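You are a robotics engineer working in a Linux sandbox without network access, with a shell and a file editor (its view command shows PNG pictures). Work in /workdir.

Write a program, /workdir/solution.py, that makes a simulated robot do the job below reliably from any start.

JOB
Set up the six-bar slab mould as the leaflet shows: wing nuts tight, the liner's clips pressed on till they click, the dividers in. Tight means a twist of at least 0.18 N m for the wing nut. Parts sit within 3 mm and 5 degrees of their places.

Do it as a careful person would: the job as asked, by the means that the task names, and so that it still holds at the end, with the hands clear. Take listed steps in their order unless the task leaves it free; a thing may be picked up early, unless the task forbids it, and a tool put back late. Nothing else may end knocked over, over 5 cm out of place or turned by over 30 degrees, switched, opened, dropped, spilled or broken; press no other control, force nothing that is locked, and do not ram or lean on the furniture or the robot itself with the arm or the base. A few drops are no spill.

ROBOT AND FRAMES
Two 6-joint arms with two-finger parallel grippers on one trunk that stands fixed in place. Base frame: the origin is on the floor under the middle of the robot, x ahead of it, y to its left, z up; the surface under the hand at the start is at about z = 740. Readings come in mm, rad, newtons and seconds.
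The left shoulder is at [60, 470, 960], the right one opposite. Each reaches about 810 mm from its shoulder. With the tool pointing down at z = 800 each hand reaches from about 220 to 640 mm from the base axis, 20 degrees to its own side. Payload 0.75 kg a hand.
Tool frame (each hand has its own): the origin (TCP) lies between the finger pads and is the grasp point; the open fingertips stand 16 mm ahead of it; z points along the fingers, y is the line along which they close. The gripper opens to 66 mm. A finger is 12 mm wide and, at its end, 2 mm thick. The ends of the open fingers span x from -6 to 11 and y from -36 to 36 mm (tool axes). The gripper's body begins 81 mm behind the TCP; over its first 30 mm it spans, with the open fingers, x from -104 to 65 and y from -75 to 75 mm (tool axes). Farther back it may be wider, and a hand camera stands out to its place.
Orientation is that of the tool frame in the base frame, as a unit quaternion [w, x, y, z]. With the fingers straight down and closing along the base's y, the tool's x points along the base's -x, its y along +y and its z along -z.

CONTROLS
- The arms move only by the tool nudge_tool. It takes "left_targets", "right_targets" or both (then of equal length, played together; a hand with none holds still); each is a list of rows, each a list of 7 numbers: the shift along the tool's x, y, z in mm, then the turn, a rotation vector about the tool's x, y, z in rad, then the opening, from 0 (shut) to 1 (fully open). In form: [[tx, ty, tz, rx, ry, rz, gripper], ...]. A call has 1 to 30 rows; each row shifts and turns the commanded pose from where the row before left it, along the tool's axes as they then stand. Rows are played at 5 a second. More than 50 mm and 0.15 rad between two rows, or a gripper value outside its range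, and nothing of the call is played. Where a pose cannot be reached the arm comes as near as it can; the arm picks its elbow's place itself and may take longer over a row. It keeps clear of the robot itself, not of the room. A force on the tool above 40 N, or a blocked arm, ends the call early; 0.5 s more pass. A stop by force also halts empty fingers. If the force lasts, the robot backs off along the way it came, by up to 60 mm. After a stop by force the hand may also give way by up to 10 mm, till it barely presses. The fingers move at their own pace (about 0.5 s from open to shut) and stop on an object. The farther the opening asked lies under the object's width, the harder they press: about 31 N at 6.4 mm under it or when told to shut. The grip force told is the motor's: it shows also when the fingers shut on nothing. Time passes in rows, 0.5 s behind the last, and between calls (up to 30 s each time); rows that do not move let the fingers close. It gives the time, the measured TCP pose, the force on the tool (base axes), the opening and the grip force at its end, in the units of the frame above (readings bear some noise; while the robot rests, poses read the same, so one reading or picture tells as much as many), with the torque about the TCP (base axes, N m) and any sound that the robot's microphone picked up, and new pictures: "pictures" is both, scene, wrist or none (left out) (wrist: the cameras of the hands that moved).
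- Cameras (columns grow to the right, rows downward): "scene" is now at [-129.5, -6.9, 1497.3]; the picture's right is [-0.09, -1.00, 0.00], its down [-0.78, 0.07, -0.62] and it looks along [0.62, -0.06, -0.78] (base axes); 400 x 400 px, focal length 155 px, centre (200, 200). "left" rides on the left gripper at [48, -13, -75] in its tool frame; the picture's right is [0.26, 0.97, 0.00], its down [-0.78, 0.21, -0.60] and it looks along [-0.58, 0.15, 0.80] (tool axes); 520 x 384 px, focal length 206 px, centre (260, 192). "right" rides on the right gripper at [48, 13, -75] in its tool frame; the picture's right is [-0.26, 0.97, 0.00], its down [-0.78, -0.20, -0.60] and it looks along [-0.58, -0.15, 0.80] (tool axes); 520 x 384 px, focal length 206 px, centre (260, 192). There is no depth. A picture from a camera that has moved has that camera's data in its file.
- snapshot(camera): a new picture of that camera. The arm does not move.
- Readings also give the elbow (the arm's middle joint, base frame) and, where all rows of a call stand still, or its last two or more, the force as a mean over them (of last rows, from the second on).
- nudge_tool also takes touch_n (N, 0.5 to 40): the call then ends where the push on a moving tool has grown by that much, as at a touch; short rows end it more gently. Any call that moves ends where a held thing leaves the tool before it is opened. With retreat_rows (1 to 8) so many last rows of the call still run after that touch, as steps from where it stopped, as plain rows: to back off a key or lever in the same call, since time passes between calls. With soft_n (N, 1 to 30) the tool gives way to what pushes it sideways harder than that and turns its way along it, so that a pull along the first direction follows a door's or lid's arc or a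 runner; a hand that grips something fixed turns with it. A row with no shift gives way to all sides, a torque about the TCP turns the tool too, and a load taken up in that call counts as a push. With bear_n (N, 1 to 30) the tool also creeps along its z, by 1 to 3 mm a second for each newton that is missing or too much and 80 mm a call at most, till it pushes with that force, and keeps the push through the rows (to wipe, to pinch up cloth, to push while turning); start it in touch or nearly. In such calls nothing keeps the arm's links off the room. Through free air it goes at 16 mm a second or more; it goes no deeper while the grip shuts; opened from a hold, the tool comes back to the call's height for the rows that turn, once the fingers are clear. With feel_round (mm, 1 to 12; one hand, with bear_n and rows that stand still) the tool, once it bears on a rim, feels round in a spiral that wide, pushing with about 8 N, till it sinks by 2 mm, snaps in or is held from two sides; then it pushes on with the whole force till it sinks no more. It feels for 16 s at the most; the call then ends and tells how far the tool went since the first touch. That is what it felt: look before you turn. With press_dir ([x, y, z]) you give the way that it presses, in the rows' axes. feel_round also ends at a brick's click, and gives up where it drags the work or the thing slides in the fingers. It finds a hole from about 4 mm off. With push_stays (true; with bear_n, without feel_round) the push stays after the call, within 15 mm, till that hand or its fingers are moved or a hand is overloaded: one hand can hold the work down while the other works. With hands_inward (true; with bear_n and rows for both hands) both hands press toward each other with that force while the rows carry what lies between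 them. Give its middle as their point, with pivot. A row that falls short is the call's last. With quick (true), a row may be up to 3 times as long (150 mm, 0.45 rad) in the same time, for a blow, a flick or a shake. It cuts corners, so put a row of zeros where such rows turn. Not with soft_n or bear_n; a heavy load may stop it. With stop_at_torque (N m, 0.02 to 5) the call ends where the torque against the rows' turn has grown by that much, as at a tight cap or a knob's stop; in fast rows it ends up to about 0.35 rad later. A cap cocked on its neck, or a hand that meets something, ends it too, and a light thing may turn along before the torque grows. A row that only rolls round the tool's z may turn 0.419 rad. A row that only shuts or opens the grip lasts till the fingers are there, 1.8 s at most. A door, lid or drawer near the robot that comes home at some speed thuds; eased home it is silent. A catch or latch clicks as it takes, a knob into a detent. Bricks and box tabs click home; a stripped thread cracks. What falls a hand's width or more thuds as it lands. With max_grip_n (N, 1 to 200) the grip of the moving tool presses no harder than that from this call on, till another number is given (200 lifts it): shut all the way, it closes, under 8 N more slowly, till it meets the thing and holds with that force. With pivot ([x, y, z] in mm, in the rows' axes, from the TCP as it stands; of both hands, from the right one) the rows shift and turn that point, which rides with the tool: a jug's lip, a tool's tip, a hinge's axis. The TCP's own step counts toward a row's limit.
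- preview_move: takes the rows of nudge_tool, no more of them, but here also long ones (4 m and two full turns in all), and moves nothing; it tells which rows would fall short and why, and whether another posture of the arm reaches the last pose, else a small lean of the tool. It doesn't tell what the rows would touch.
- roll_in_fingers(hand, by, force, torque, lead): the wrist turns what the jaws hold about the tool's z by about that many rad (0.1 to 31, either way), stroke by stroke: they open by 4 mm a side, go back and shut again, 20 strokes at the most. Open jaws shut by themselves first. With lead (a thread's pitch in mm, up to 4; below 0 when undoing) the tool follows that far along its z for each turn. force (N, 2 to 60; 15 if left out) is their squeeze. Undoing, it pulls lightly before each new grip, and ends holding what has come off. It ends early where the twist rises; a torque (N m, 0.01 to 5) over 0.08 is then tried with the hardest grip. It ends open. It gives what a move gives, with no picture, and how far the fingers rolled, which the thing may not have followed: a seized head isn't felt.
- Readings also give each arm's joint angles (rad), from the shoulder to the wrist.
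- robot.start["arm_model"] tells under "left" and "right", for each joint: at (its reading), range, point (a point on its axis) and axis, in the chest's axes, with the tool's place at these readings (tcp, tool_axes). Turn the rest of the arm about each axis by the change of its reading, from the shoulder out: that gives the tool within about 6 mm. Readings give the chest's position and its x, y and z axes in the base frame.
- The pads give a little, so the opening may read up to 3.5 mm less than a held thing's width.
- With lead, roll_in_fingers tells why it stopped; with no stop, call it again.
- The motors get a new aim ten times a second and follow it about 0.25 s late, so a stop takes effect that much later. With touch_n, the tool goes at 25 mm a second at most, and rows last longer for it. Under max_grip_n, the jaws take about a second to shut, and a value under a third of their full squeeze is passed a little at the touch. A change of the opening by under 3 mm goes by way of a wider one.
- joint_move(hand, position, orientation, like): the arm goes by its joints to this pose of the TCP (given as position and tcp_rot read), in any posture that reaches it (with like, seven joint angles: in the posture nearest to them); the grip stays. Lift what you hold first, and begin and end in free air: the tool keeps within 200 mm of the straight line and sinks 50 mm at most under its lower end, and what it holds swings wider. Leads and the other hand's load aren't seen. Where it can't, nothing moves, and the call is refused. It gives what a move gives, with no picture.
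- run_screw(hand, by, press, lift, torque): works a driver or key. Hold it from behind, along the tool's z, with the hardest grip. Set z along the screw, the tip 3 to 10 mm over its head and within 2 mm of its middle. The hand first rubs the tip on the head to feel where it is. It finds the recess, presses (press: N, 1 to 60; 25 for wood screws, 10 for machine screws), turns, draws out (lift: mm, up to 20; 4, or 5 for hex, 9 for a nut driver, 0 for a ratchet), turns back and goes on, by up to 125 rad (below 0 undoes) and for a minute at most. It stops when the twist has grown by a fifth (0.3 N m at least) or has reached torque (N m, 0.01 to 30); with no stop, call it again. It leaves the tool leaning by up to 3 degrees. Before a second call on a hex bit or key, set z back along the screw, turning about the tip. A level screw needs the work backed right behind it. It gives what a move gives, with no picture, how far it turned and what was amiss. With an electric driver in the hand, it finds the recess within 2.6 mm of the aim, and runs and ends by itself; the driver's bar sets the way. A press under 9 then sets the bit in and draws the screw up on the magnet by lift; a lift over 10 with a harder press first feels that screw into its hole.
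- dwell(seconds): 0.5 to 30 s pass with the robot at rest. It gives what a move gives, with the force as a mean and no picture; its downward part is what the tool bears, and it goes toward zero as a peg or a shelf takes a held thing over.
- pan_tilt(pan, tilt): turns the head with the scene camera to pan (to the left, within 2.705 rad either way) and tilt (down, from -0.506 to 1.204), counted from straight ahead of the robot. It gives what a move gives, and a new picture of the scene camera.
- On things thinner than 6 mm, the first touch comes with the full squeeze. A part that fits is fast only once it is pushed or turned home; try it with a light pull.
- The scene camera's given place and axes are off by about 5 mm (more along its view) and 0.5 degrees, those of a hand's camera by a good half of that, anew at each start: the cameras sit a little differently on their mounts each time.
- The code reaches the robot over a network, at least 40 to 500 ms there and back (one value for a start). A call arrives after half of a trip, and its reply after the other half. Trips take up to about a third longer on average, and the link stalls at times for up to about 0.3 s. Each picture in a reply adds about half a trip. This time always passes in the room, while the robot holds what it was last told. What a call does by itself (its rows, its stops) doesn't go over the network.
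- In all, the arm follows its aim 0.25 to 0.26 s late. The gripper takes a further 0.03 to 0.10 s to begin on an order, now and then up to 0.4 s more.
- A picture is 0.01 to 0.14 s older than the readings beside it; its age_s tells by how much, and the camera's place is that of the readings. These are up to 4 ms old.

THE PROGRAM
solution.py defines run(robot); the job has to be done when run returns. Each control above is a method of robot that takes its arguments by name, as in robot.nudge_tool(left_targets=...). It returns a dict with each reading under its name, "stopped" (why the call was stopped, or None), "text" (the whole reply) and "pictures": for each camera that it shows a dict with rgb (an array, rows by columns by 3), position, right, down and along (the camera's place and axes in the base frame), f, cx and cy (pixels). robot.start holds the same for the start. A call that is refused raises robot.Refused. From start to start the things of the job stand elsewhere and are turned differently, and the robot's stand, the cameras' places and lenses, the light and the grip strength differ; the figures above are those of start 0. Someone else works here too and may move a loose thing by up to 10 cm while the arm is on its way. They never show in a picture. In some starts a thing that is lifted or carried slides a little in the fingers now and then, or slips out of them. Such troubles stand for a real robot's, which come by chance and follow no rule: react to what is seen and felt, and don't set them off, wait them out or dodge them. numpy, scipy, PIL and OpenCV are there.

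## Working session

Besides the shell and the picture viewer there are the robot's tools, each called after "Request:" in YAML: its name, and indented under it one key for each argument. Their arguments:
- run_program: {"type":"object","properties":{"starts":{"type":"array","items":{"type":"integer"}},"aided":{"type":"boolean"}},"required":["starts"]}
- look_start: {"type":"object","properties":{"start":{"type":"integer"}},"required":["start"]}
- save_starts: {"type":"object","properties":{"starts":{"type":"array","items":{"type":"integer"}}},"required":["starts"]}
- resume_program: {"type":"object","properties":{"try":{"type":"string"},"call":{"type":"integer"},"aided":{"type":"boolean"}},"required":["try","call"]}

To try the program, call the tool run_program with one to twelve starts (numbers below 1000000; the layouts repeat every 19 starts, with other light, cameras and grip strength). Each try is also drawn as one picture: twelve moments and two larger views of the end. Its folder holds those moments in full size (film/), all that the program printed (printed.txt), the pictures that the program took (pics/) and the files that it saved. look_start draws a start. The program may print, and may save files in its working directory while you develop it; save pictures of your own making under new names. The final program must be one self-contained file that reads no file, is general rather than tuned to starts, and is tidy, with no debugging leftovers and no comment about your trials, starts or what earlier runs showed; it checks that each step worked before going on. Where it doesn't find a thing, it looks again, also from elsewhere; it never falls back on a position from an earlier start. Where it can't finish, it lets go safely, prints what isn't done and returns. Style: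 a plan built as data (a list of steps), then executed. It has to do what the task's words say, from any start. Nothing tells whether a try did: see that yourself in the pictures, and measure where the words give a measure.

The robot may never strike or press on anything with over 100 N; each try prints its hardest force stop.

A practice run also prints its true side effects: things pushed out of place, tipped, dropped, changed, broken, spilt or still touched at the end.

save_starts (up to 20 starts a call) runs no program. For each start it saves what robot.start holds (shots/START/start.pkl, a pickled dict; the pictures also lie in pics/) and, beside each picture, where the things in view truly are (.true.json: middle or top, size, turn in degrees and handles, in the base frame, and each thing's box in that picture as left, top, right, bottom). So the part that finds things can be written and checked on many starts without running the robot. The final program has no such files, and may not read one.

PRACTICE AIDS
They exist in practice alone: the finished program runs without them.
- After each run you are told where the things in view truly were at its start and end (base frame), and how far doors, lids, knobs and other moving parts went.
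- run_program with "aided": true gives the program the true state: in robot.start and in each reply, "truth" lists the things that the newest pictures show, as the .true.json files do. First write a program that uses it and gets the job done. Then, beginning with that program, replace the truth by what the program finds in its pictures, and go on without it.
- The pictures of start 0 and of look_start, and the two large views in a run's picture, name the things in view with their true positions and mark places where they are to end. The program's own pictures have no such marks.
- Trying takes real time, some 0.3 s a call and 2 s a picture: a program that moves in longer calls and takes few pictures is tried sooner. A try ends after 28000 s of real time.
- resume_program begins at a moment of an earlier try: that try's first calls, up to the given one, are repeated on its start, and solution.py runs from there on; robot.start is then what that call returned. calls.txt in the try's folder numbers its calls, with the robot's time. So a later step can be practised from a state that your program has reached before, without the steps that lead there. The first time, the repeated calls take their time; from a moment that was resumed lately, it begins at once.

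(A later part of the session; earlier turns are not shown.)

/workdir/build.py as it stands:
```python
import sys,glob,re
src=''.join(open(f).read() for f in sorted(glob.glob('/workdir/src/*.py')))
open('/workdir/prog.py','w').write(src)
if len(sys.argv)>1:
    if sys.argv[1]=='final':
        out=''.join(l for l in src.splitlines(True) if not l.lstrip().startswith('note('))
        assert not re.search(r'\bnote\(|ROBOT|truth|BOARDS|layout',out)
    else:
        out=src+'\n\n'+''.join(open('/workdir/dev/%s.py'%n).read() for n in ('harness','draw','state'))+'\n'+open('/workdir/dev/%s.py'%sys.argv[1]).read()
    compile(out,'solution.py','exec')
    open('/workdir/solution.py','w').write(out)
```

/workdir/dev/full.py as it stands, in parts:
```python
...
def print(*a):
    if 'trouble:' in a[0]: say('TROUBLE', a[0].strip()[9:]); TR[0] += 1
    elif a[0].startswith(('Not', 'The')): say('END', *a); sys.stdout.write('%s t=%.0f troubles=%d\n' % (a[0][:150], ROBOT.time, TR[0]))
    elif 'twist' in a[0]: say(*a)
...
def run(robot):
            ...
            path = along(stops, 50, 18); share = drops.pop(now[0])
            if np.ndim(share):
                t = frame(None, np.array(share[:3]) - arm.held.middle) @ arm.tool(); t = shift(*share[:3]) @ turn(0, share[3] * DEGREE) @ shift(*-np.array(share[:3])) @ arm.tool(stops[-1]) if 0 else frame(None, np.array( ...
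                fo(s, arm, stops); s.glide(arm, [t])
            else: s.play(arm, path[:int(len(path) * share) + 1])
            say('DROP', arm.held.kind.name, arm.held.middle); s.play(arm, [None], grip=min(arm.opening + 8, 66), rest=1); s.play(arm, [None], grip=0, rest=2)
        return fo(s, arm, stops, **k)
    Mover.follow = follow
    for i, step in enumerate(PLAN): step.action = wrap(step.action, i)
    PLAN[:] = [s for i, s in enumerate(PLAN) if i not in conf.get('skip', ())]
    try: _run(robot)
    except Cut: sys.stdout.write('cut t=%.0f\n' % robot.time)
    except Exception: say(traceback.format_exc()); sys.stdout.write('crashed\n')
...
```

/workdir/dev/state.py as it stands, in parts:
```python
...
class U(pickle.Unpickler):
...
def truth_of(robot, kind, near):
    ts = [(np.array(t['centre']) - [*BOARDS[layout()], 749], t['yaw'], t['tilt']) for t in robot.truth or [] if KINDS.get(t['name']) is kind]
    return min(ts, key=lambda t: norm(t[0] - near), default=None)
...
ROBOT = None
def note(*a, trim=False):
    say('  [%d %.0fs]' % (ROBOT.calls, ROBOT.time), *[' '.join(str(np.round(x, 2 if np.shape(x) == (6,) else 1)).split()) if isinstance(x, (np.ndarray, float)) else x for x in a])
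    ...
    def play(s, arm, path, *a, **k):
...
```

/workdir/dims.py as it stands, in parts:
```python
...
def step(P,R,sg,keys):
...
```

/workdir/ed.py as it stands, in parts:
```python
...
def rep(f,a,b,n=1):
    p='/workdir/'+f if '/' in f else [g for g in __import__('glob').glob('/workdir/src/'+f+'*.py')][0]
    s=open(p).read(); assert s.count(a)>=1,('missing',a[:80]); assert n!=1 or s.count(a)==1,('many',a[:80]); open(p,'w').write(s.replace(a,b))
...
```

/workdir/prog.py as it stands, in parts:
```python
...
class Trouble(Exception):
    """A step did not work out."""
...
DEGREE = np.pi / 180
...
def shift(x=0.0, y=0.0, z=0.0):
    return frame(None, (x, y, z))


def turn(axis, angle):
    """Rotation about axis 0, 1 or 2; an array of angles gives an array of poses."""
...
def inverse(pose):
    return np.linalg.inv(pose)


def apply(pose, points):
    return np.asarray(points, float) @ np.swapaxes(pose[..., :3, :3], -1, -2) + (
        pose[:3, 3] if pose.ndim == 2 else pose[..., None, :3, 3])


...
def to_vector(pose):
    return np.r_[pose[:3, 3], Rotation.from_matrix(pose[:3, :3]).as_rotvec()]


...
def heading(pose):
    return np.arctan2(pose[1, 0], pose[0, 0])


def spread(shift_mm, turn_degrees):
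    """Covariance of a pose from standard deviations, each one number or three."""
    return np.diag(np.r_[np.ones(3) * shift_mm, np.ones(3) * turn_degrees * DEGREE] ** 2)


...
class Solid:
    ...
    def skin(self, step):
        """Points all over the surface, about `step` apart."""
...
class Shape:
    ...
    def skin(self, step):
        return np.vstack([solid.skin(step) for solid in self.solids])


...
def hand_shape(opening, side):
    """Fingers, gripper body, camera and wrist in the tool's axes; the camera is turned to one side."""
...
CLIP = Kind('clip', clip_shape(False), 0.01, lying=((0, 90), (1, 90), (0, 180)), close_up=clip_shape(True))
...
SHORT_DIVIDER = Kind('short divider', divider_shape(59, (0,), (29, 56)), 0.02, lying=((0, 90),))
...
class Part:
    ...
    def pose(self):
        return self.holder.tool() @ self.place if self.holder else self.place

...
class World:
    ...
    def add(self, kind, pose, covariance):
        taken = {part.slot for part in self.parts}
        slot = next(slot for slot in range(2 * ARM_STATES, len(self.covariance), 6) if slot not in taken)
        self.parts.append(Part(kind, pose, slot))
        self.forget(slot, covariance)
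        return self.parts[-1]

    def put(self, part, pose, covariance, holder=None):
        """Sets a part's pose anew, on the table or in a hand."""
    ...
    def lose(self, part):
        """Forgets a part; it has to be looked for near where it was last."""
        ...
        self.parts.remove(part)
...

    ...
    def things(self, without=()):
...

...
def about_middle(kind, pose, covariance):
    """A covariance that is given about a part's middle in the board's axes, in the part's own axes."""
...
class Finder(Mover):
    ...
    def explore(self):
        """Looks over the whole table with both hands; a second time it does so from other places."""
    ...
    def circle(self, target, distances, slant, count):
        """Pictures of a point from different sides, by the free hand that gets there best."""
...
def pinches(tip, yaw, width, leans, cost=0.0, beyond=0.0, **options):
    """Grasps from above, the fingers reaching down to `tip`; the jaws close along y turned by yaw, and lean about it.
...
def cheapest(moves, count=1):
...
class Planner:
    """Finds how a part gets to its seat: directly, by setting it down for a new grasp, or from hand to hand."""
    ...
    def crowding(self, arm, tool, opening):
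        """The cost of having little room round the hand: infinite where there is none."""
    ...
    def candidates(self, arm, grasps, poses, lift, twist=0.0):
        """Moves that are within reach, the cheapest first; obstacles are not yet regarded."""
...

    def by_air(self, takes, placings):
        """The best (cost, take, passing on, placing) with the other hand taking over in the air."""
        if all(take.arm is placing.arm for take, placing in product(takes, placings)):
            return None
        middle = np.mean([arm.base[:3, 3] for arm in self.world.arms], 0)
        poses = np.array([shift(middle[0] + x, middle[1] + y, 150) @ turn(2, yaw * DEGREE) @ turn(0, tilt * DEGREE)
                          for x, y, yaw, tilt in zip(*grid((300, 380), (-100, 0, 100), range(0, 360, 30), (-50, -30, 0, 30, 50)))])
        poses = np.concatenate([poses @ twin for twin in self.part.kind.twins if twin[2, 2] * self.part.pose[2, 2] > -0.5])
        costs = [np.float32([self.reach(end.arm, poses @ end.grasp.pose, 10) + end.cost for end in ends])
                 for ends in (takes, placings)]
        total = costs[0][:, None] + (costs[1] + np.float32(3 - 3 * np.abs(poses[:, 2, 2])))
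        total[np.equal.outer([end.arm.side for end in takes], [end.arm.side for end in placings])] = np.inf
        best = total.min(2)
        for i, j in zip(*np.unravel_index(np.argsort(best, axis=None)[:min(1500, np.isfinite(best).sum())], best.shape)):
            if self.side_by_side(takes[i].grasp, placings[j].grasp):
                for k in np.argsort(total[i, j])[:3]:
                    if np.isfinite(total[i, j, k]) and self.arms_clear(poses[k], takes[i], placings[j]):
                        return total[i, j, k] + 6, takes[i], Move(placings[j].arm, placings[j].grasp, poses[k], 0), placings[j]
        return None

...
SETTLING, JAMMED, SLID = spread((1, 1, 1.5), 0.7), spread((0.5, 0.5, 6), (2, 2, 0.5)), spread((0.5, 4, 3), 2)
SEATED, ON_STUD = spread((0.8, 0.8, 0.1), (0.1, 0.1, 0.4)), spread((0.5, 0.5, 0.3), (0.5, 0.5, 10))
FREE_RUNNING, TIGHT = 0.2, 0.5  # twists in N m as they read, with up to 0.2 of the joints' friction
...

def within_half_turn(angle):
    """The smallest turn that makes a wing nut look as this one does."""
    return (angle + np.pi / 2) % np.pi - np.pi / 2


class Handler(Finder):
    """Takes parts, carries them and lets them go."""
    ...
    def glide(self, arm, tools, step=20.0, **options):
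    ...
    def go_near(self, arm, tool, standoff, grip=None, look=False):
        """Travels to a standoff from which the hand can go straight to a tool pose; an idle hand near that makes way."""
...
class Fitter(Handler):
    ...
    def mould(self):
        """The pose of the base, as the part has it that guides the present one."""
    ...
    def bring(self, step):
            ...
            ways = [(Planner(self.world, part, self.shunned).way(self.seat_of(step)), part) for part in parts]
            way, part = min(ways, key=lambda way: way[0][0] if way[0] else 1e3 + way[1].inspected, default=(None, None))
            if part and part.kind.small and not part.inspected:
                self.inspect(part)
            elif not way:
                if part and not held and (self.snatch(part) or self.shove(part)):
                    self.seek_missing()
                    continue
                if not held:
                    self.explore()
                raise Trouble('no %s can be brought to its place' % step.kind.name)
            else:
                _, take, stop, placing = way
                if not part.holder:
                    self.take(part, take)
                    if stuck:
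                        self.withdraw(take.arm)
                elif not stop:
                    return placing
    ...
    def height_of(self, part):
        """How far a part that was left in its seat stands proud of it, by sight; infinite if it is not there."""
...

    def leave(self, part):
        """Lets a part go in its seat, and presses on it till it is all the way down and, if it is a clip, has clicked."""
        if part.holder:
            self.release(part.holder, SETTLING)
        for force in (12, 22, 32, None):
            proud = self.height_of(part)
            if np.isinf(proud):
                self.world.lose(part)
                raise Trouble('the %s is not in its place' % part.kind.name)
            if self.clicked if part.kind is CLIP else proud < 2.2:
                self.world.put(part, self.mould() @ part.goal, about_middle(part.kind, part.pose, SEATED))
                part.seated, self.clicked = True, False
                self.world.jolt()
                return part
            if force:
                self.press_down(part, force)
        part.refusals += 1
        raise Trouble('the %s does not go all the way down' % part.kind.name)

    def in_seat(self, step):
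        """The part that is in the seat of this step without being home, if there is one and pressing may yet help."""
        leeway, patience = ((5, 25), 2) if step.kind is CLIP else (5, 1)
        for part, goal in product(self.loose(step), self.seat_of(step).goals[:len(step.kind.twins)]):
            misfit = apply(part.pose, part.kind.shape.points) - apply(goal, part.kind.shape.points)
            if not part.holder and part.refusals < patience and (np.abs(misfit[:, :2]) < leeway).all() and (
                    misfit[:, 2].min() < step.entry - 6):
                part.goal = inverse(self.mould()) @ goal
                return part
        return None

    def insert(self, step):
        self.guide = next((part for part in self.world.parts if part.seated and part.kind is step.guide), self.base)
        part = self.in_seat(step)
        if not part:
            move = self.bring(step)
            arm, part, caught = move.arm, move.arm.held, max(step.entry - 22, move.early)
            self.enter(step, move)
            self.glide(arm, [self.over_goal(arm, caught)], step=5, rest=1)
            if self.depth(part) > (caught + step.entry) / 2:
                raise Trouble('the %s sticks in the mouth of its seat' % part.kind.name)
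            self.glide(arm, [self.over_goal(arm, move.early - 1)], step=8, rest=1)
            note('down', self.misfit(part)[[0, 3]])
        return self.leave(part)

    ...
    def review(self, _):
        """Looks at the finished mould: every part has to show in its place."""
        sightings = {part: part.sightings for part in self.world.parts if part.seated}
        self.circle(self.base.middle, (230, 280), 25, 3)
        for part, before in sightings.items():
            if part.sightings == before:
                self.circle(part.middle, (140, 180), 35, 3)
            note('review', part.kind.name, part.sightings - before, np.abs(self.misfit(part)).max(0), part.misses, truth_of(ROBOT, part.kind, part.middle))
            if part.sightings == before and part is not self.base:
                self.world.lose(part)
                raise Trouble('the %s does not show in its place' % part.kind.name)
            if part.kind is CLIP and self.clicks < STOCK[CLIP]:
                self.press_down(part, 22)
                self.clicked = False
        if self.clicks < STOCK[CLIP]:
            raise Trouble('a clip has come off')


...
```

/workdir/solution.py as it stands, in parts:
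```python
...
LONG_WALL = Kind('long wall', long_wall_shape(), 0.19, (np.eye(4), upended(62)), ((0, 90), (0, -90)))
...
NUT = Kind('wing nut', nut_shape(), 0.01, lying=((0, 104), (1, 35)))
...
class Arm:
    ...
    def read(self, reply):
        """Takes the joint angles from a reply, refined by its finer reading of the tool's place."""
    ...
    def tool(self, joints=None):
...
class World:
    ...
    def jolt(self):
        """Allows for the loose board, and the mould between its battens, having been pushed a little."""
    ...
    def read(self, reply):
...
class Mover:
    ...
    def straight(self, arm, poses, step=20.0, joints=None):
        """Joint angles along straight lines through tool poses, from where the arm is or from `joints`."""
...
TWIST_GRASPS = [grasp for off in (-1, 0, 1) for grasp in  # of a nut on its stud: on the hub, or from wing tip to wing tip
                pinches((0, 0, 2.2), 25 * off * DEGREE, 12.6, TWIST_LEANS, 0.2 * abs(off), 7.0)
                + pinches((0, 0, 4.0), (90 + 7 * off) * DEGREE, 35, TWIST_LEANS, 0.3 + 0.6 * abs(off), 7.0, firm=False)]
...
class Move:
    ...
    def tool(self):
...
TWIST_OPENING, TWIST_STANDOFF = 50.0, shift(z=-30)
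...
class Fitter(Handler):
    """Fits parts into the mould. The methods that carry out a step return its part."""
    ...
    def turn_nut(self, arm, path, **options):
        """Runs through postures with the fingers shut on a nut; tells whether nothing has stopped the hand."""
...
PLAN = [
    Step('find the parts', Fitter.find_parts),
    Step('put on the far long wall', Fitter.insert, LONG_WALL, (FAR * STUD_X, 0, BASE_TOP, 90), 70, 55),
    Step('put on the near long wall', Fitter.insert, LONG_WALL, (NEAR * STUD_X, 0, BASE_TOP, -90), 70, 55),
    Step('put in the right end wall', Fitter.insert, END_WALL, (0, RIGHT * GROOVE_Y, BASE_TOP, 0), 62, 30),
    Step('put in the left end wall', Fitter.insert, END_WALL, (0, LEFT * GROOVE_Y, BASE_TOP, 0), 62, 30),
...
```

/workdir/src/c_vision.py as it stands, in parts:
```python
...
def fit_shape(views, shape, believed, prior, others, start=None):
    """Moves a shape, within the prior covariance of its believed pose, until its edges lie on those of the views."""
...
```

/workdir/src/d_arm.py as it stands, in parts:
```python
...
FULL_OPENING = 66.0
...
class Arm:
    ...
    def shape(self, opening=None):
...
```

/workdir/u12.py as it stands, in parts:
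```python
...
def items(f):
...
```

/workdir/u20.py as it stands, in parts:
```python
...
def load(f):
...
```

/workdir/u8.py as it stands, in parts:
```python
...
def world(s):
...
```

View /workdir/v/m.png

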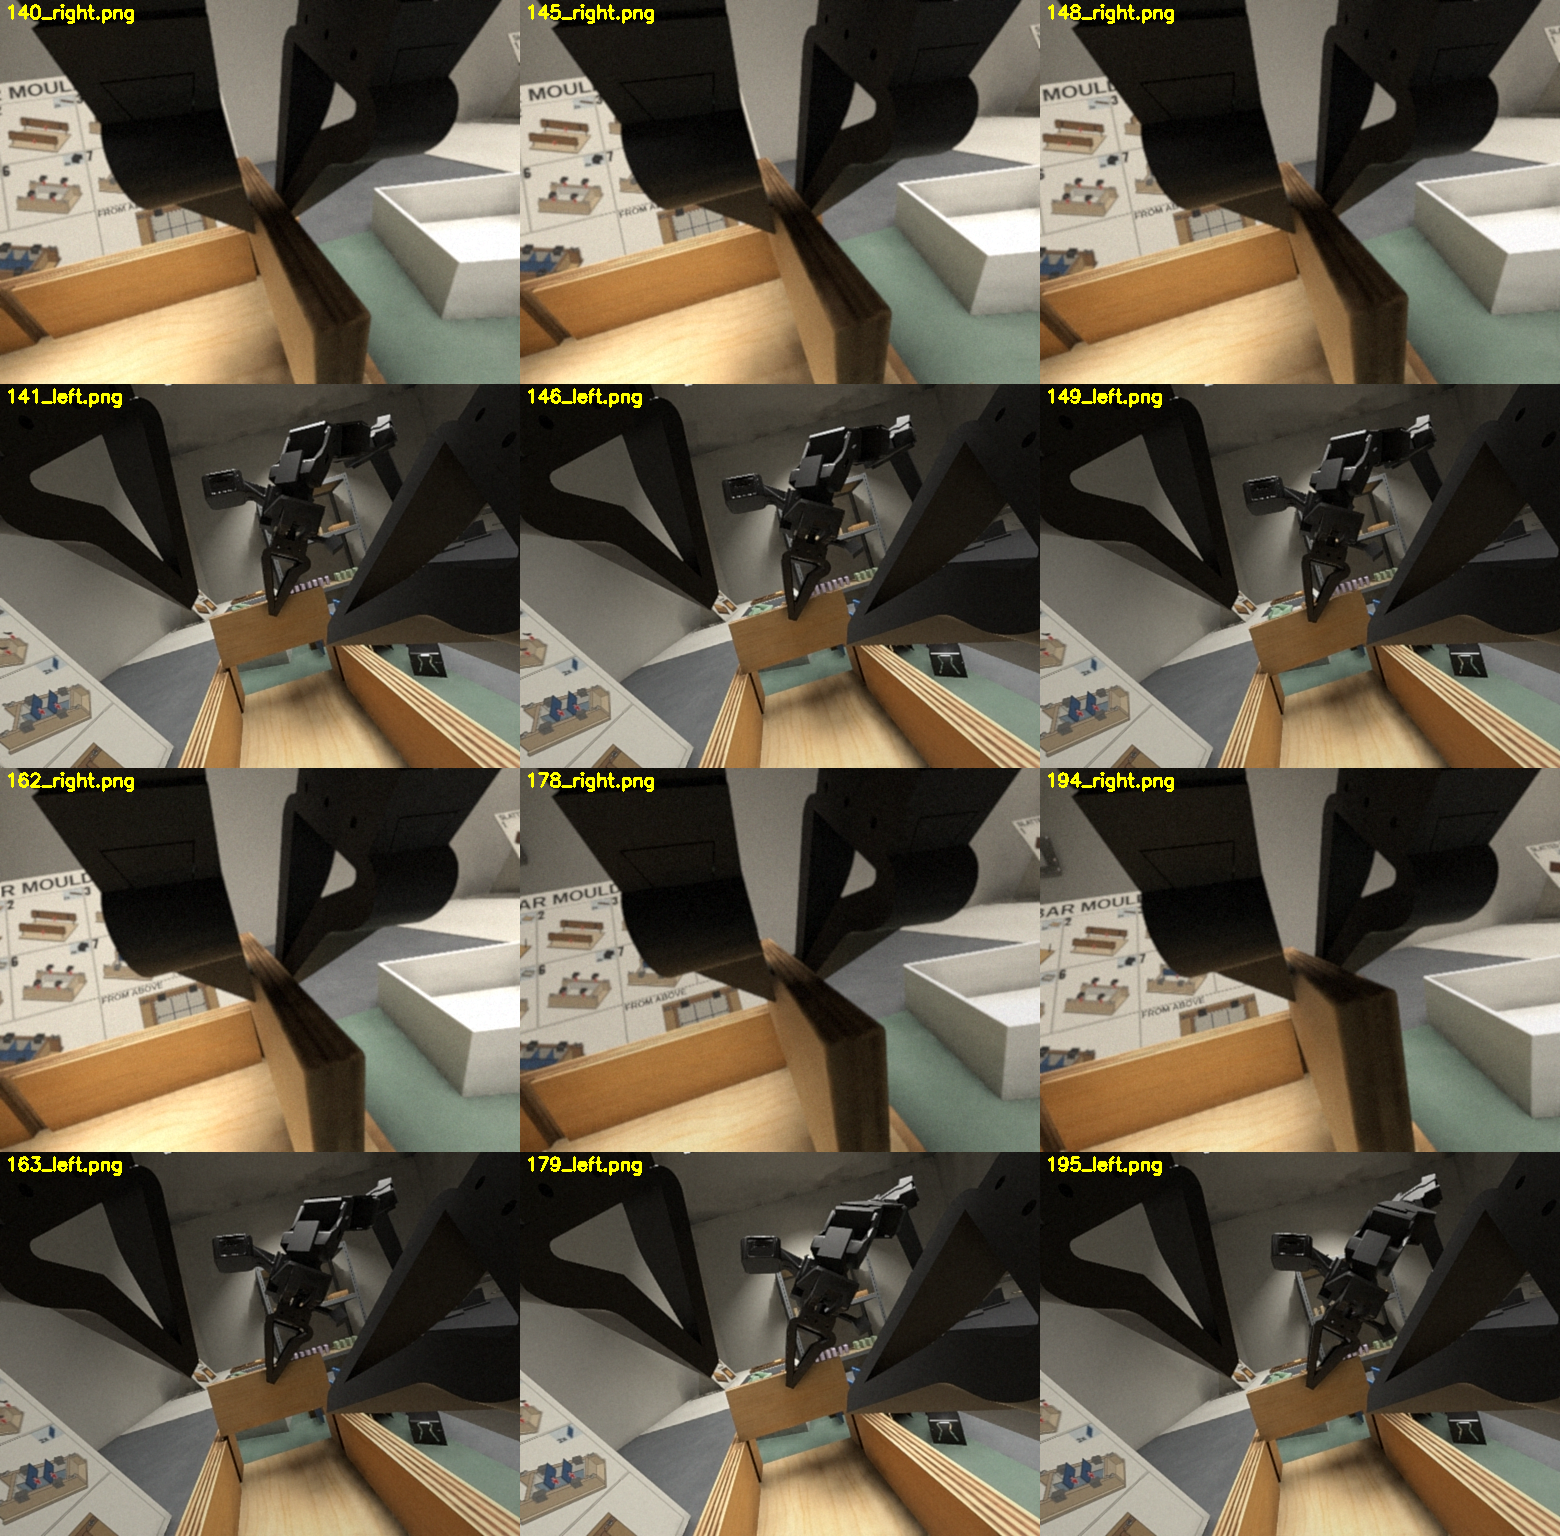

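```bash
cd /workdir && cat > p12.py <<'E'
from ed import *
rep('h_', '''    def by_air(self, takes, placings):
''', '''    def sweep(self, goal):
        """The best stroke (arm, first and last tool pose) of shut fingers that swings a divider into line with its goal."""
        top, skew = self.part.kind.shape.high[2], within_half_turn(heading(self.part.pose) - heading(goal))
        pokes = [grasp for yaw in range(0, 180, 30) for grasp in pinches((0, 0, 0), yaw * DEGREE, 0, range(-60, 61, 10))]
        strokes, tips = [], hand_shape(0, 0).solids[0].skin(1.5)
        for x, arm in product((-45, -37, -28, 28, 37, 45), self.world.arms):
            side = np.sign(skew * x)
            for move in cheapest(self.candidates(arm, pokes, [goal @ shift(x, 0, top - 7)], 40), 40):
                local = apply(inverse(goal) @ move.tool, np.vstack([tips, tips * (1, -1, 1)]))
                gap = 1 - (side * local[local[:, 2] < top, 1]).min()
                ends = [shift(*side * away * goal[:3, 1]) @ move.tool for away in (gap + abs(skew * x) + 6, gap)]
                cost = move.cost + gap / 3 + 200 / abs(x) + sum(self.crowding(arm, end, 0) for end in ends)
                strokes += [(cost, arm, *ends)] if np.isfinite(cost) else []
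        return min(strokes, key=lambda stroke: stroke[0])[1:] if strokes else None

    def by_air(self, takes, placings):
''')
rep('i_', '''def within_half_turn(angle):
    """The smallest turn that makes a wing nut look as this one does."""
    return (angle + np.pi / 2) % np.pi - np.pi / 2


''', '')
rep('a_', '''def spread(shift_mm''', '''def within_half_turn(angle):
    """The smallest turn that does the same as this one to a thing whose two ends look alike."""
    return (angle + np.pi / 2) % np.pi - np.pi / 2


def spread(shift_mm''')
rep('i_', '''    def leave(self, part):
''', '''    def straighten(self, part, views):
        """Sweeps a short divider back into line if views from above show it swung in its slot; tells whether they do."""
        goal, others = self.mould() @ part.goal, self.world.things([part])
        fits = [fit_shape(views, part.kind.shape, goal @ turn(2, yaw * DEGREE), about_middle(part.kind, goal, SWUNG), others)
                for yaw in range(-24, 25, 4)]
        fit = max(filter(None, fits), key=lambda fit: fit.share, default=None)
        note('swing', [(fit.share * 100, fit.count, to_vector(inverse(goal) @ fit.pose) * (1, 1, 1, 57, 57, 57)) for fit in [fit] if fit], truth_of(ROBOT, part.kind, part.middle))
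        if fit is None or fit.share < 0.5 or abs(within_half_turn(heading(fit.pose) - heading(goal))) < 3 * DEGREE:
            return False
        self.world.put(part, fit.pose, about_middle(part.kind, goal, SETTLING))
        stroke = Planner(self.world, part).sweep(goal)
        if stroke is None:
            part.seated, part.refusals = False, part.refusals + 1
            raise Trouble('the short divider is askew, and no hand can get at it')
        arm, first, last = stroke
        note('sweep', arm.name, first[:3, 3], last[:3, 3], first[:3, 2])
        self.go_near(arm, first, shift(z=25) @ first, grip=0, look=True)
        self.glide(arm, [shift(z=12) @ first], look=True)
        self.glide(arm, [first, last], step=3, rest=1)
        self.glide(arm, [first, shift(z=35) @ first], step=8)
        self.play(arm, [None], grip=FULL_OPENING)
        self.world.put(part, goal, about_middle(part.kind, goal, SWUNG))
        self.eyes = [arm]
        return True

    def leave(self, part):
''')
rep('i_', '''            proud = self.height_of(part)
            if np.isinf(proud):
''', '''            proud = self.height_of(part)
            if part.kind is SHORT_DIVIDER and self.straighten(part, self.circle(part.middle, (170, 220), 20, 2)):
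                continue
            if np.isinf(proud):
''')
rep('i_', '''SEATED, ON_STUD =''', '''SWUNG = spread((1, 1, 2), (1.5, 1, 2.5))
SEATED, ON_STUD =''')
rep('i_', '''        leeway, patience = ((5, 25), 2) if step.kind is CLIP else (5, 1)
''', '''        leeway, patience = (5, 25) if step.kind in (CLIP, SHORT_DIVIDER) else 5, 2 if step.kind is CLIP else 1
''')
rep('i_', '''        self.circle(self.base.middle, (230, 280), 25, 3)
        for part, before in sightings.items():
''', '''        views = self.circle(self.base.middle, (230, 280), 25, 3)
        for part, before in sightings.items():
            if part.kind is SHORT_DIVIDER and self.straighten(part, views):
                raise Trouble('a short divider was askew')
''')
rep('i_', '''                if not held:
                    self.explore()
                raise''', '''                if not part:
                    self.explore()
                elif not held:
                    self.world.lose(part)
                raise''')
E
python3 p12.py && python3 build.py && cat dev/draw.py dev/state.py u20.py; sed -n 160,232p src/c_vision.py
```

```text
def draw(view, things, scale=2, crop=None, mask=True):
    im = np.clip(view.rgb, 0, 255).astype(np.uint8)[:, :, ::-1].copy()
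    if mask: im[view.hidden > 0] = im[view.hidden > 0] // 2 + np.array([30, 0, 0], np.uint8)
    im = cv2.resize(im, None, fx=scale, fy=scale, interpolation=cv2.INTER_CUBIC)
    for i, (shape, pose) in enumerate(things):
        e = Edges(view, shape, pose, things[:i] + things[i + 1:])
        if not e.count: continue
        sc, off, hid = e.search(3); f = (sc * np.exp(-.5 * (off / .6) ** 2)).sum(1)
        for u, w, h in zip(e.pixels, f, hid[:, 6]):
            if not h: cv2.circle(im, tuple(int(v) for v in ((u + .5) * scale - .5) * 16), 13, (0, 255, 0) if w > .3 else (0, 255, 255) if w > .12 else (255, 0, 255), -1, cv2.LINE_AA, 4)
    if crop is not None:
        c, r = crop; c = np.clip(np.array(c), r, view.size - r); x0, y0 = ((c - r) * scale).astype(int); im = im[y0:y0 + int(2 * r * scale), x0:x0 + int(2 * r * scale)]
    return im[::-1, ::-1].copy()
import io, hashlib
KINDLIST = [BOARD, BASE, EMPTY_NEST, LONG_WALL, END_WALL, NUT, LINER, CLIP, LONG_DIVIDER, SHORT_DIVIDER]
CLASSES = dict(World=World, Arm=Arm, Part=Part, Grasp=Grasp)
class P(pickle.Pickler):
    def persistent_id(s, o):
        if isinstance(o, Kind): return ('k', KINDLIST.index(o))
        if isinstance(o, type) and o in CLASSES.values(): return ('c', o.__name__)
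class U(pickle.Unpickler):
    def persistent_load(s, p): return KINDLIST[p[1]] if p[0] == 'k' else CLASSES[p[1]]
import glob
def startno(): return int(os.getcwd().split('start')[-1].split('_')[0])
def checkpoint(robot, world, label, extra=None):
    os.makedirs('/workdir/states', exist_ok=True); r = robot.last
    name = '/workdir/states/%d_%.1f_%s.pkl' % (startno(), r['time'], '_'.join('%.1f' % v for v in list(r['left_position']) + list(r['right_position'])))
    with open(name, 'wb') as f: P(f).dump((world, robot.moved, extra, robot.info))
    say('CHECKPOINT', label, 'call', robot.moved, 't %.0f' % robot.time)
def restore(robot):
    r = robot.start; here = np.r_[r['time'], r['left_position'], r['right_position']]
    F = sorted(glob.glob('/workdir/states/%d_*.pkl' % startno()), key=lambda f: norm(np.array(os.path.basename(f)[:-4].split('_')[1:], float) - here))
    say('restored', F[0], here)
    world, robot.calls, extra, robot.info = U(open(F[0], 'rb')).load(); return world, extra
BOARDS = [(482,-80),(532,-30),(482,20),(532,-30),(432,-30),(482,20),(482,20),(532,20),(482,20),(482,20),(532,20),(482,20),(432,-30),(482,20),(482,-30),(432,70),(482,-30),(482,-80),(482,20)]
KINDS = {'long wall':LONG_WALL,'end wall':END_WALL,'small liner':LINER,'long divider':LONG_DIVIDER,'short divider':SHORT_DIVIDER,'wing nut':NUT,'liner clip':CLIP,'mould base':BASE}
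def layout(): return int(os.getcwd().split('start')[-1].split('_')[0]) % 19
def truth_of(robot, kind, near):
    ts = [(np.array(t['centre']) - [*BOARDS[layout()], 749], t['yaw'], t['tilt']) for t in robot.truth or [] if KINDS.get(t['name']) is kind]
    return min(ts, key=lambda t: norm(t[0] - near), default=None)
def add_truth(world):
    for t in pickle.load(open('/workdir/truth.pkl', 'rb'))[layout()]:
        k = KINDS.get(t['name'])
        if k and k is not BASE:
            T = frame(None, t['c']) @ turn(2, t['yaw'] * DEGREE) @ frame(None, -k.shape.centre)
            if k is LONG_WALL and t['tilt'] > 80: T = frame(None, t['c']) @ turn(2, t['yaw'] * DEGREE) @ turn(0, np.pi / 2) @ shift(z=-31)
            world.add(k, T, spread((1.5, 1.5, 1), (1 + t['tilt'] % 90 * .7,) * 2 + (2,)))
ROBOT = None
def note(*a, trim=False):
    say('  [%d %.0fs]' % (ROBOT.calls, ROBOT.time), *[' '.join(str(np.round(x, 2 if np.shape(x) == (6,) else 1)).split()) if isinstance(x, (np.ndarray, float)) else x for x in a])
SHOTS = [0]
def spy(on=True):
    """saves an overlay of every absorbed view"""
    ab = World.absorb
    def absorb(s, arm, picture):
        v = ab(s, arm, picture); os.makedirs('o', exist_ok=True); SHOTS[0] += 1
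        pickle.dump((ROBOT.calls, arm.name, v.camera, v.focal, np.median(arm.tints, 0), np.packbits(v.hidden > 0), [(KINDLIST.index(p.kind), p.pose, p.holder and p.holder.name, p.goal is not None) for p in [s.board] + s.parts], arm.tool(), arm.opening), open('views.pkl', 'ab'))
        cv2.imwrite('o/%03d_%s.jpg' % (ROBOT.calls, arm.name), draw(v, s.things(), 2, mask=False)); return v
    World.absorb = absorb
    op = Mover.play
    def play(s, arm, path, *a, **k):
        q0 = arm.joints
        try: return op(s, arm, path, *a, **k)
        finally:
            t = [p for p in path if p is not None]
            if t:
                e = arm.joints - t[-1]
                pickle.dump((arm.name, ROBOT.calls, q0, np.array(t), arm.aim, arm.joints, arm.weight(t[-1]), arm.held and arm.held.kind.name, sys._getframe(2).f_code.co_name), open('plays.pkl', 'ab'))
                if VERBOSE or np.abs(e).max() > 0.04: say('      play', ROBOT.calls, arm.name, len(path), 'e', (e * 1e3).round(0), 'w %.1f' % arm.opening, *((t[-1],) if np.abs(e).max() > 0.06 else ()))
    Mover.play = play
VERBOSE = 0
from dv import *
exec(open('/workdir/dev/state.py').read().split('import glob')[0])
def load(f):
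    world,calls,name,_=U(open('/workdir/runs/'+f,'rb')).load(); ft=Fitter.__new__(Fitter); ft.world=world; ft.eyes=[]; ft.shunned=[]
    ft.base=ft.guide=next(p for p in world.parts if p.kind is BASE); return ft,next(s for s in PLAN if s.name==name)
if __name__=='__main__':
    f,st=load('044_start38/state_303.pkl'); arm=f.world.arms[0]; nut=[p for p in f.world.parts if p.kind is NUT and p.seated][-1]
    low=f.fork(arm,apply(f.base.pose,st.place[:3]),.49,3)[0]
    for yaw in range(0,180,30):
        r=astride(arm,low,turn(2,yaw*DEGREE),-20); print(yaw,r,heading(arm.tool(rolled(arm,low,[r])[0]))/DEGREE)

@dataclass
class Fit:
    """A shape laid on pictures: its pose, what they tell about it, and the share of its edges that was found."""
    pose: np.ndarray
    information: np.ndarray
    count: int
    share: float

    @property
    def merit(self):
        """The share, less what chance may add to it when there are few edges."""
        return self.share - 1.2 / np.sqrt(self.count + 1)


def rough_step(score, hidden, jacobian, prior, mean, doubt):
    """Draws poses and breeds the best ones: finds the right edges where many lie within `doubt` pixels."""
    middle, weight = score.shape[1] // 2, inverse(prior)
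    seen = jacobian.T @ jacobian / len(jacobian)
    rows = np.arange(len(score))[::len(score) // 250 + 1]
    steps, brood, width = np.zeros((1, 6)), 700, doubt
    for sigma in np.geomspace(max(doubt / 3, 0.9), 0.8, 4):
        scatter = np.linalg.cholesky(inverse(weight * doubt / width / 1.5 + seen / (2 * width) ** 2))
        steps = np.vstack([steps, np.repeat(steps, brood, 0) + RANDOM.standard_normal((len(steps) * brood, 6)) @ scatter.T])
        near = ndimage.gaussian_filter1d(score[rows], 2 * sigma, axis=1, mode='constant') * 5 * sigma
        table = np.log(0.25 + np.where(hidden[rows], 0.3, np.minimum(near, 1)))
        table[:, [0, -1]] = np.log(0.3)
        columns = np.clip(np.rint(2 * steps @ jacobian[rows].T) + middle, 0, 2 * middle).astype(int)
        merit = 0.3 * table[np.arange(len(rows)), columns].sum(1) - 0.5 * ((steps - mean) @ weight * (steps - mean)).sum(1)
        steps, brood, width = steps[np.argsort(-merit)[:20]], 25, 0.15 * sigma
    return steps[0]


def fit_shape(views, shape, believed, prior, others, start=None):
    """Moves a shape, within the prior covariance of its believed pose, until its edges lie on those of the views."""
    pose, weight, fit, doubt = believed if start is None else start, inverse(prior), None, None
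    for _ in range(4):
        edges = [found for found in (Edges(view, shape, pose, others) for view in views) if found.count]
        if sum(found.count for found in edges) < 8:
            return None
        jacobian = np.vstack([found.jacobian for found in edges])
        doubt = doubt or np.sqrt(np.percentile((jacobian @ prior * jacobian).sum(1), 80))
        reach = int(np.clip(3.5 * doubt + 1, 3, 36))
        score, offset, hidden = map(np.vstack, zip(*(found.search(reach) for found in edges)))
        mean = to_vector(inverse(pose) @ believed)
        step = rough_step(score, hidden, jacobian, prior, mean, doubt) if doubt > 1 else np.zeros(6)
        blur, plain = (np.concatenate([getattr(found, name) for found in edges]) for name in ('blur', 'plain'))
        for sigma in np.hypot.outer((1.3, 1.0, 0.8, 0.55, 0.55), blur):
            miss = offset - (jacobian @ step)[:, None]
            near = score * np.exp(-0.5 * (miss / sigma[:, None]) ** 2)
            found = near.sum(1)
            trust = found / (found + 0.15) / (3 * sigma ** 2)
            information = jacobian.T @ (jacobian * trust[:, None])
            pull = jacobian.T @ (trust * (near * miss).sum(1) / (found + 1e-9))
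            step = step + np.linalg.solve(information + weight, pull + weight @ (mean - step))
        moved = jacobian @ step
        shown = ~hidden[np.arange(len(moved)), np.clip(np.rint(2 * moved) + 2 * reach, 0, 4 * reach).astype(int)]
        pose = pose @ from_vector(step)
        worth = shown * (1 - 0.5 * plain)
        fit = Fit(pose, information, int(shown.sum()), float(np.minimum(2 * found, 1) @ worth / max(worth.sum(), 1)))
        doubt = min(0.35 * np.abs(moved).max(), 0.6 * doubt)
        if np.abs(moved).max() < 2.5:
            break
    return fit


def best_fit(views, shape, believed, prior, others, tries):
    """The best of several fits that begin at different poses."""
    starts = [None] + [believed @ from_vector(step) for step in RANDOM.multivariate_normal(np.zeros(6), prior, tries - 1)]
    fits = [fit_shape(views, shape, believed, prior, others, start) for start in starts]
    return max(filter(None, fits), key=lambda fit: fit.merit, default=None)
```

```bash
cd /workdir && export OMP_NUM_THREADS=1 && cat > u40.py <<'E'
from u20 import *
import glob,time
seen=set()
for d in sorted(glob.glob('runs/05[0-4]_start*'))[::-1]:
    f=sorted(glob.glob(d+'/state_*.pkl'),key=lambda f:int(f.split('_')[-1][:-4]))[-1]
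    L=int(d.split('start')[1])%19
    try: ft,st=load(f[5:])
    except Exception as e: continue
    b=tuple(np.round(ft.world.arms[0].base[:2,3]/50))
    if st.name!='check the mould' or b in seen or sum(p.kind is CLIP and p.seated for p in ft.world.parts)<4: continue
    seen.add(b); out=[]; t=time.time()
    for p in [p for p in ft.world.parts if p.kind is SHORT_DIVIDER]:
        goal=p.pose.copy()
        for a in (12,-12,-5):
            p.place=goal@turn(2,a*DEGREE); s=Planner(ft.world,p).sweep(goal)
            out.append(None if s is None else '%s x%.0f y%.1f lean%.0f'%(s[0].name[0],*(apply(s[2],(0,0,16))-goal[:3,3])[:2],np.degrees(np.arccos(-s[2][2,2]))))
        p.place=goal
    print(d,L,out,'%.1fs'%((time.time()-t)/6))
E
timeout 280 python3 u40.py
```

```text
runs/054_start169 17 ['r x-45 y-6.0 lean10', 'r x45 y-5.6 lean30', 'r x45 y-5.6 lean30', 'r x-45 y-5.6 lean0', 'r x-45 y6.3 lean0', 'r x-45 y6.3 lean0'] 0.8s
runs/054_start167 15 ['l x-45 y-6.0 lean0', 'l x-45 y6.0 lean10', 'l x-45 y6.0 lean10', 'l x-45 y-6.1 lean0', 'l x-45 y5.8 lean0', 'l x-45 y5.8 lean0'] 0.7s
runs/054_start159 7 ['r x-37 y-4.4 lean40', 'l x-45 y5.3 lean30', 'l x-45 y5.3 lean30', 'l x-45 y-6.7 lean20', 'l x-37 y4.6 lean30', 'l x-37 y4.6 lean30'] 0.7s
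runs/054_start153 1 ['r x-45 y-6.2 lean30', 'r x45 y-4.6 lean40', 'r x45 y-4.6 lean40', 'r x-37 y-5.2 lean30', 'r x-45 y6.2 lean20', 'r x-45 y6.2 lean20'] 0.6s
runs/054_start152 0 ['r x-45 y-5.7 lean0', 'r x-45 y6.2 lean0', 'r x-45 y6.2 lean0', 'r x-45 y-5.8 lean10', 'r x45 y-5.7 lean30', 'r x45 y-5.7 lean30'] 0.7s
runs/050_start42 4 ['r x-45 y-5.4 lean20', 'r x45 y-5.6 lean30', 'r x45 y-5.6 lean30', 'r x-45 y-5.8 lean0', 'r x-45 y6.2 lean0', 'r x-45 y6.2 lean0'] 0.9s
```

```bash
cd /workdir; for s in 153 159; do grep -B200 "STEP put in the liner" runs/054_start$s/log.txt | grep -E "stroke|signs [1-9]|lag" | tail -22 | cut -c1-150; echo; done
```

```text
  [677 1546s] stroke right 1.7 12.6 True 11.8 lean 42.3 100 [-0.1 0.6 -0.3] (array([ 114., -129.,   87.]), 73.0, 0)
  [681 1555s] lag 18.7
  [683 1561s] stroke right 1.5 35 False 33.4 lean 42.1 105 [-0.8 0.7 -1. ] (array([ 114., -129.,   87.]), -9.0, 0)
  [688 1572s] stroke right 1.2 12.6 True 11.8 lean 36.1 90 [ 0.8 0.6 -0.5] (array([ 114., -129.,   87.]), -112.0, 0)
  [692 1579s] lag 21.2
  [694 1584s] stroke right 1.0 35 False 33.2 lean 42.2 105 [1. 0.8 1.1] (array([ 114., -129.,   86.]), 177.0, 0)
  [699 1596s] stroke right 0.7 12.6 True 11.8 lean 42.2 100 [ 0. -0. 0.4] (array([ 114., -129.,   86.]), 75.0, 0)
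  [703 1604s] lag 20.4
  [705 1610s] stroke right 0.5 12.6 True 11.2 lean 35.4 40 [-0.3 0. 0.5] (array([ 114., -129.,   86.]), -3.0, 0)
  [710 1620s] stroke right 0.4 35 False 33.4 lean 29.9 25 [0.3 0.6 0.6] (array([ 115., -129.,   86.]), -43.0, 0)
  [715 1630s] stroke right 0.3 12.6 True 17.5 lean 42.0 110 [ 0.4 -0.3 -0.5] (array([ 114., -129.,   86.]), -68.0, 0)
  [719 1636s] stroke right 0.3 12.6 True 11.2 lean 42.2 110 [0.9 1.1 0.3] (array([ 115., -129.,   86.]), -78.0, 0)
  [728 1654s] signs 1
  [729 1657s] stroke right 0.0 12.6 True 12.2 lean 42.1 50 [ 0.5 -0.3 0.6] (array([ 114., -129.,   86.]), 177.0, 0)
  [735 1668s] lag 47.0
  [736 1671s] signs 2
  [737 1674s] stroke right -0.0 12.6 True 11.8 lean 42.2 45 [0.8 0.1 0.6] (array([ 114., -129.,   86.]), 176.0, 0)
  [742 1683s] lag 46.1
  [743 1686s] signs 3
  [744 1689s] stroke right -0.0 12.6 True 11.8 lean 42.0 45 [-0.3 0.4 1.4] (array([ 114., -129.,   86.]), 177.0, 0)
  [748 1697s] lag 45.8
  [749 1700s] signs 4

  [666 1536s] signs 1
  [667 1539s] stroke right 1.2 12.6 True 11.2 lean 41.9 65 [0.3 0.7 0.7] (array([ 114., -128.,   87.]), 74.0, 0)
  [672 1549s] stroke right 1.0 12.6 True 11.2 lean 41.8 50 [0.3 0.6 0.8] (array([ 114., -128.,   87.]), 18.0, 0)
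  [677 1559s] stroke right 0.9 35 False 33.3 lean 41.6 65 [-2. 0.8 -0.4] (array([ 114., -128.,   86.]), -31.0, 0)
  [682 1570s] stroke right 0.7 12.6 True 11.2 lean 42.2 65 [1.1 1.2 0.8] (array([ 114., -128.,   86.]), -107.0, 0)
  [687 1580s] stroke right 0.5 12.6 True 11.2 lean 41.9 50 [0.1 1.3 1.1] (array([ 115., -127.,   86.]), -161.0, 0)
  [692 1591s] stroke right 0.4 35 False 33.3 lean 36.0 25 [-0.3 0.3 0.2] (array([ 114., -127.,   86.]), 150.0, 0)
  [696 1596s] lag 8.5
  [698 1602s] stroke right 0.3 35 False 33.3 lean 35.8 25 [-1.1 0. -0. ] (array([ 114., -127.,   86.]), 126.0, 0)
  [703 1612s] stroke right 0.3 12.6 True 11.2 lean 46.3 90 [ 1.4 -0.2 1.3] (array([ 114., -127.,   86.]), 98.0, 0)
  [709 1626s] stroke right 0.0 12.6 True 11.2 lean 46.1 50 [1.5 0.7 0.7] (array([ 115., -127.,   86.]), 17.0, 0)
  [713 1635s] lag 44.9
  [714 1638s] signs 1
  [715 1641s] stroke right 0.0 12.6 True 11.2 lean 46.0 45 [1.2 0.7 1.1] (array([ 116., -126.,   86.]), 11.0, 0)
  [720 1651s] lag 45.3
  [721 1654s] signs 2
  [722 1656s] stroke right 0.0 12.6 True 11.2 lean 46.0 45 [ 1. -0.1 0.9] (array([ 116., -126.,   86.]), 11.0, 0)
  [726 1665s] lag 39.6
  [727 1668s] signs 3
  [728 1671s] stroke right -0.0 12.6 True 11.2 lean 46.2 40 [1.8 0.7 0.6] (array([ 116., -126.,   86.]), 5.0, 0)
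  [732 1680s] lag 41.2
  [733 1683s] signs 4
```

```bash
cd /workdir && python3 - <<'E'
s=open('/workdir/dev/full.py').read()
s=s.replace("""    for i, step in enumerate(PLAN): step.action""","""    swings = dict(conf.get('swing', {})); lv = Fitter.leave
    def leave(s, part):
        if part.holder and now[0] in swings:
            g = s.mould() @ part.goal; a = swings.pop(now[0]); say('SWING', a)
            s.glide(part.holder, [g @ turn(2, a * DEGREE) @ inverse(g) @ part.holder.tool()], step=3, rest=1)
        return lv(s, part)
    Fitter.leave = leave
    def review(s, step, rv=Fitter.review):
        if 21 in swings:
            p = [p for p in s.world.parts if p.kind is SHORT_DIVIDER][0]; a = swings.pop(21); say('SWING late', a)
            st = Planner(s.world, p).sweep(p.pose @ turn(2, a * DEGREE))
            if st:
                arm, first, last = st
                s.go_near(arm, first, shift(z=25) @ first, grip=0, look=True); s.glide(arm, [first, last], step=3, rest=1); s.glide(arm, [first, shift(z=35) @ first], step=8)
        return rv(s, step)
    PLAN[-1].action = review
    if conf.get('lean'):
        ALL = list(TWIST_GRASPS); fn, tw, tg = Fitter.face_nut, Planner.twist, Fitter.tighten; mode = [0]
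        def face_nut(s, nut, height, gently, whim):
            mode[0] = 2 if mode[0] == 2 else int(height < 1.7)
            TWIST_GRASPS[:] = [g for g in ALL if (True, -g.pose[2, 2] < conf['lean'], -g.pose[2, 2] > 0.85 and g.firm)[mode[0]]]
            return fn(s, nut, height, gently, whim)
        def twist(s, gently, whim):
            m, c = tw(s, gently, whim); return m, (min(c, 10 if gently else 20) if mode[0] == 1 else c)
        def tighten(s, step):
            mode[0] = 0; nut = tg(s, step); mode[0] = 2
            move, path, lag = s.face_nut(nut, 0, False, 0); arm = move.arm
            w = s.straight(arm, [nut.pose @ move.grasp.pose], 10); s.play(arm, w + [None] * 3, grip=[50] * (len(w) + 1) + [0, 0])
            for k in range(min(16, len(path))):
                s.turn_nut(arm, [path[k]], rest=2); s.robot.snapshot(camera=arm.name)
                say('PROBE', k * 5, 'twist', arm.twist, 'w', arm.opening, 'lean %.0f' % np.degrees(np.arccos(-arm.tool()[2, 2])), truth_of(ROBOT, NUT, nut.middle)[1], truth_of(ROBOT, LONG_WALL, nut.middle)[1])
                if arm.twist > 0.68: break
            s.turn_nut(arm, [arm.joints, None], grip=[0, 50]); s.glide(arm, [arm.tool() @ TWIST_STANDOFF], grip=50); s.world.jolt(); mode[0] = 0
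            return nut
        Fitter.face_nut, Planner.twist = face_nut, twist; PLAN[6].action = PLAN[8].action = tighten
    for i, step in enumerate(PLAN): step.action""")
open('/workdir/dev/full.py','w').write(s)
E
cat > skip.txt <<'E'
{None:{'cap':1000,'give':4},
193:{'cap':1150,'give':4,'skip':(5,6,7,8,9,10,11,12),'swing':{19:-12,20:8,21:10}},
219:{'cap':1150,'give':4,'skip':(5,6,7,8,9,10,11,12),'swing':{19:6,20:-14,21:-8}},
190:{'cap':1150,'give':4,'skip':(5,6,7,8,9,10,11,12),'swing':{19:12,20:-5,21:-10}},
197:{'cap':1100,'give':4,'skip':tuple(range(9,22)),'lean':0.72},
191:{'cap':1100,'give':4,'skip':tuple(range(9,22)),'lean':0.76},
192:{'cap':1100,'give':4,'skip':tuple(range(9,22)),'lean':0.72},
}
E
python3 -c "
for s in (193,219,190,197,191,192): print(s,s%19)"; cp solution.py final_057.py; python3 build.py full
```

```text
193 3
219 10
190 0
197 7
191 1
192 2
```

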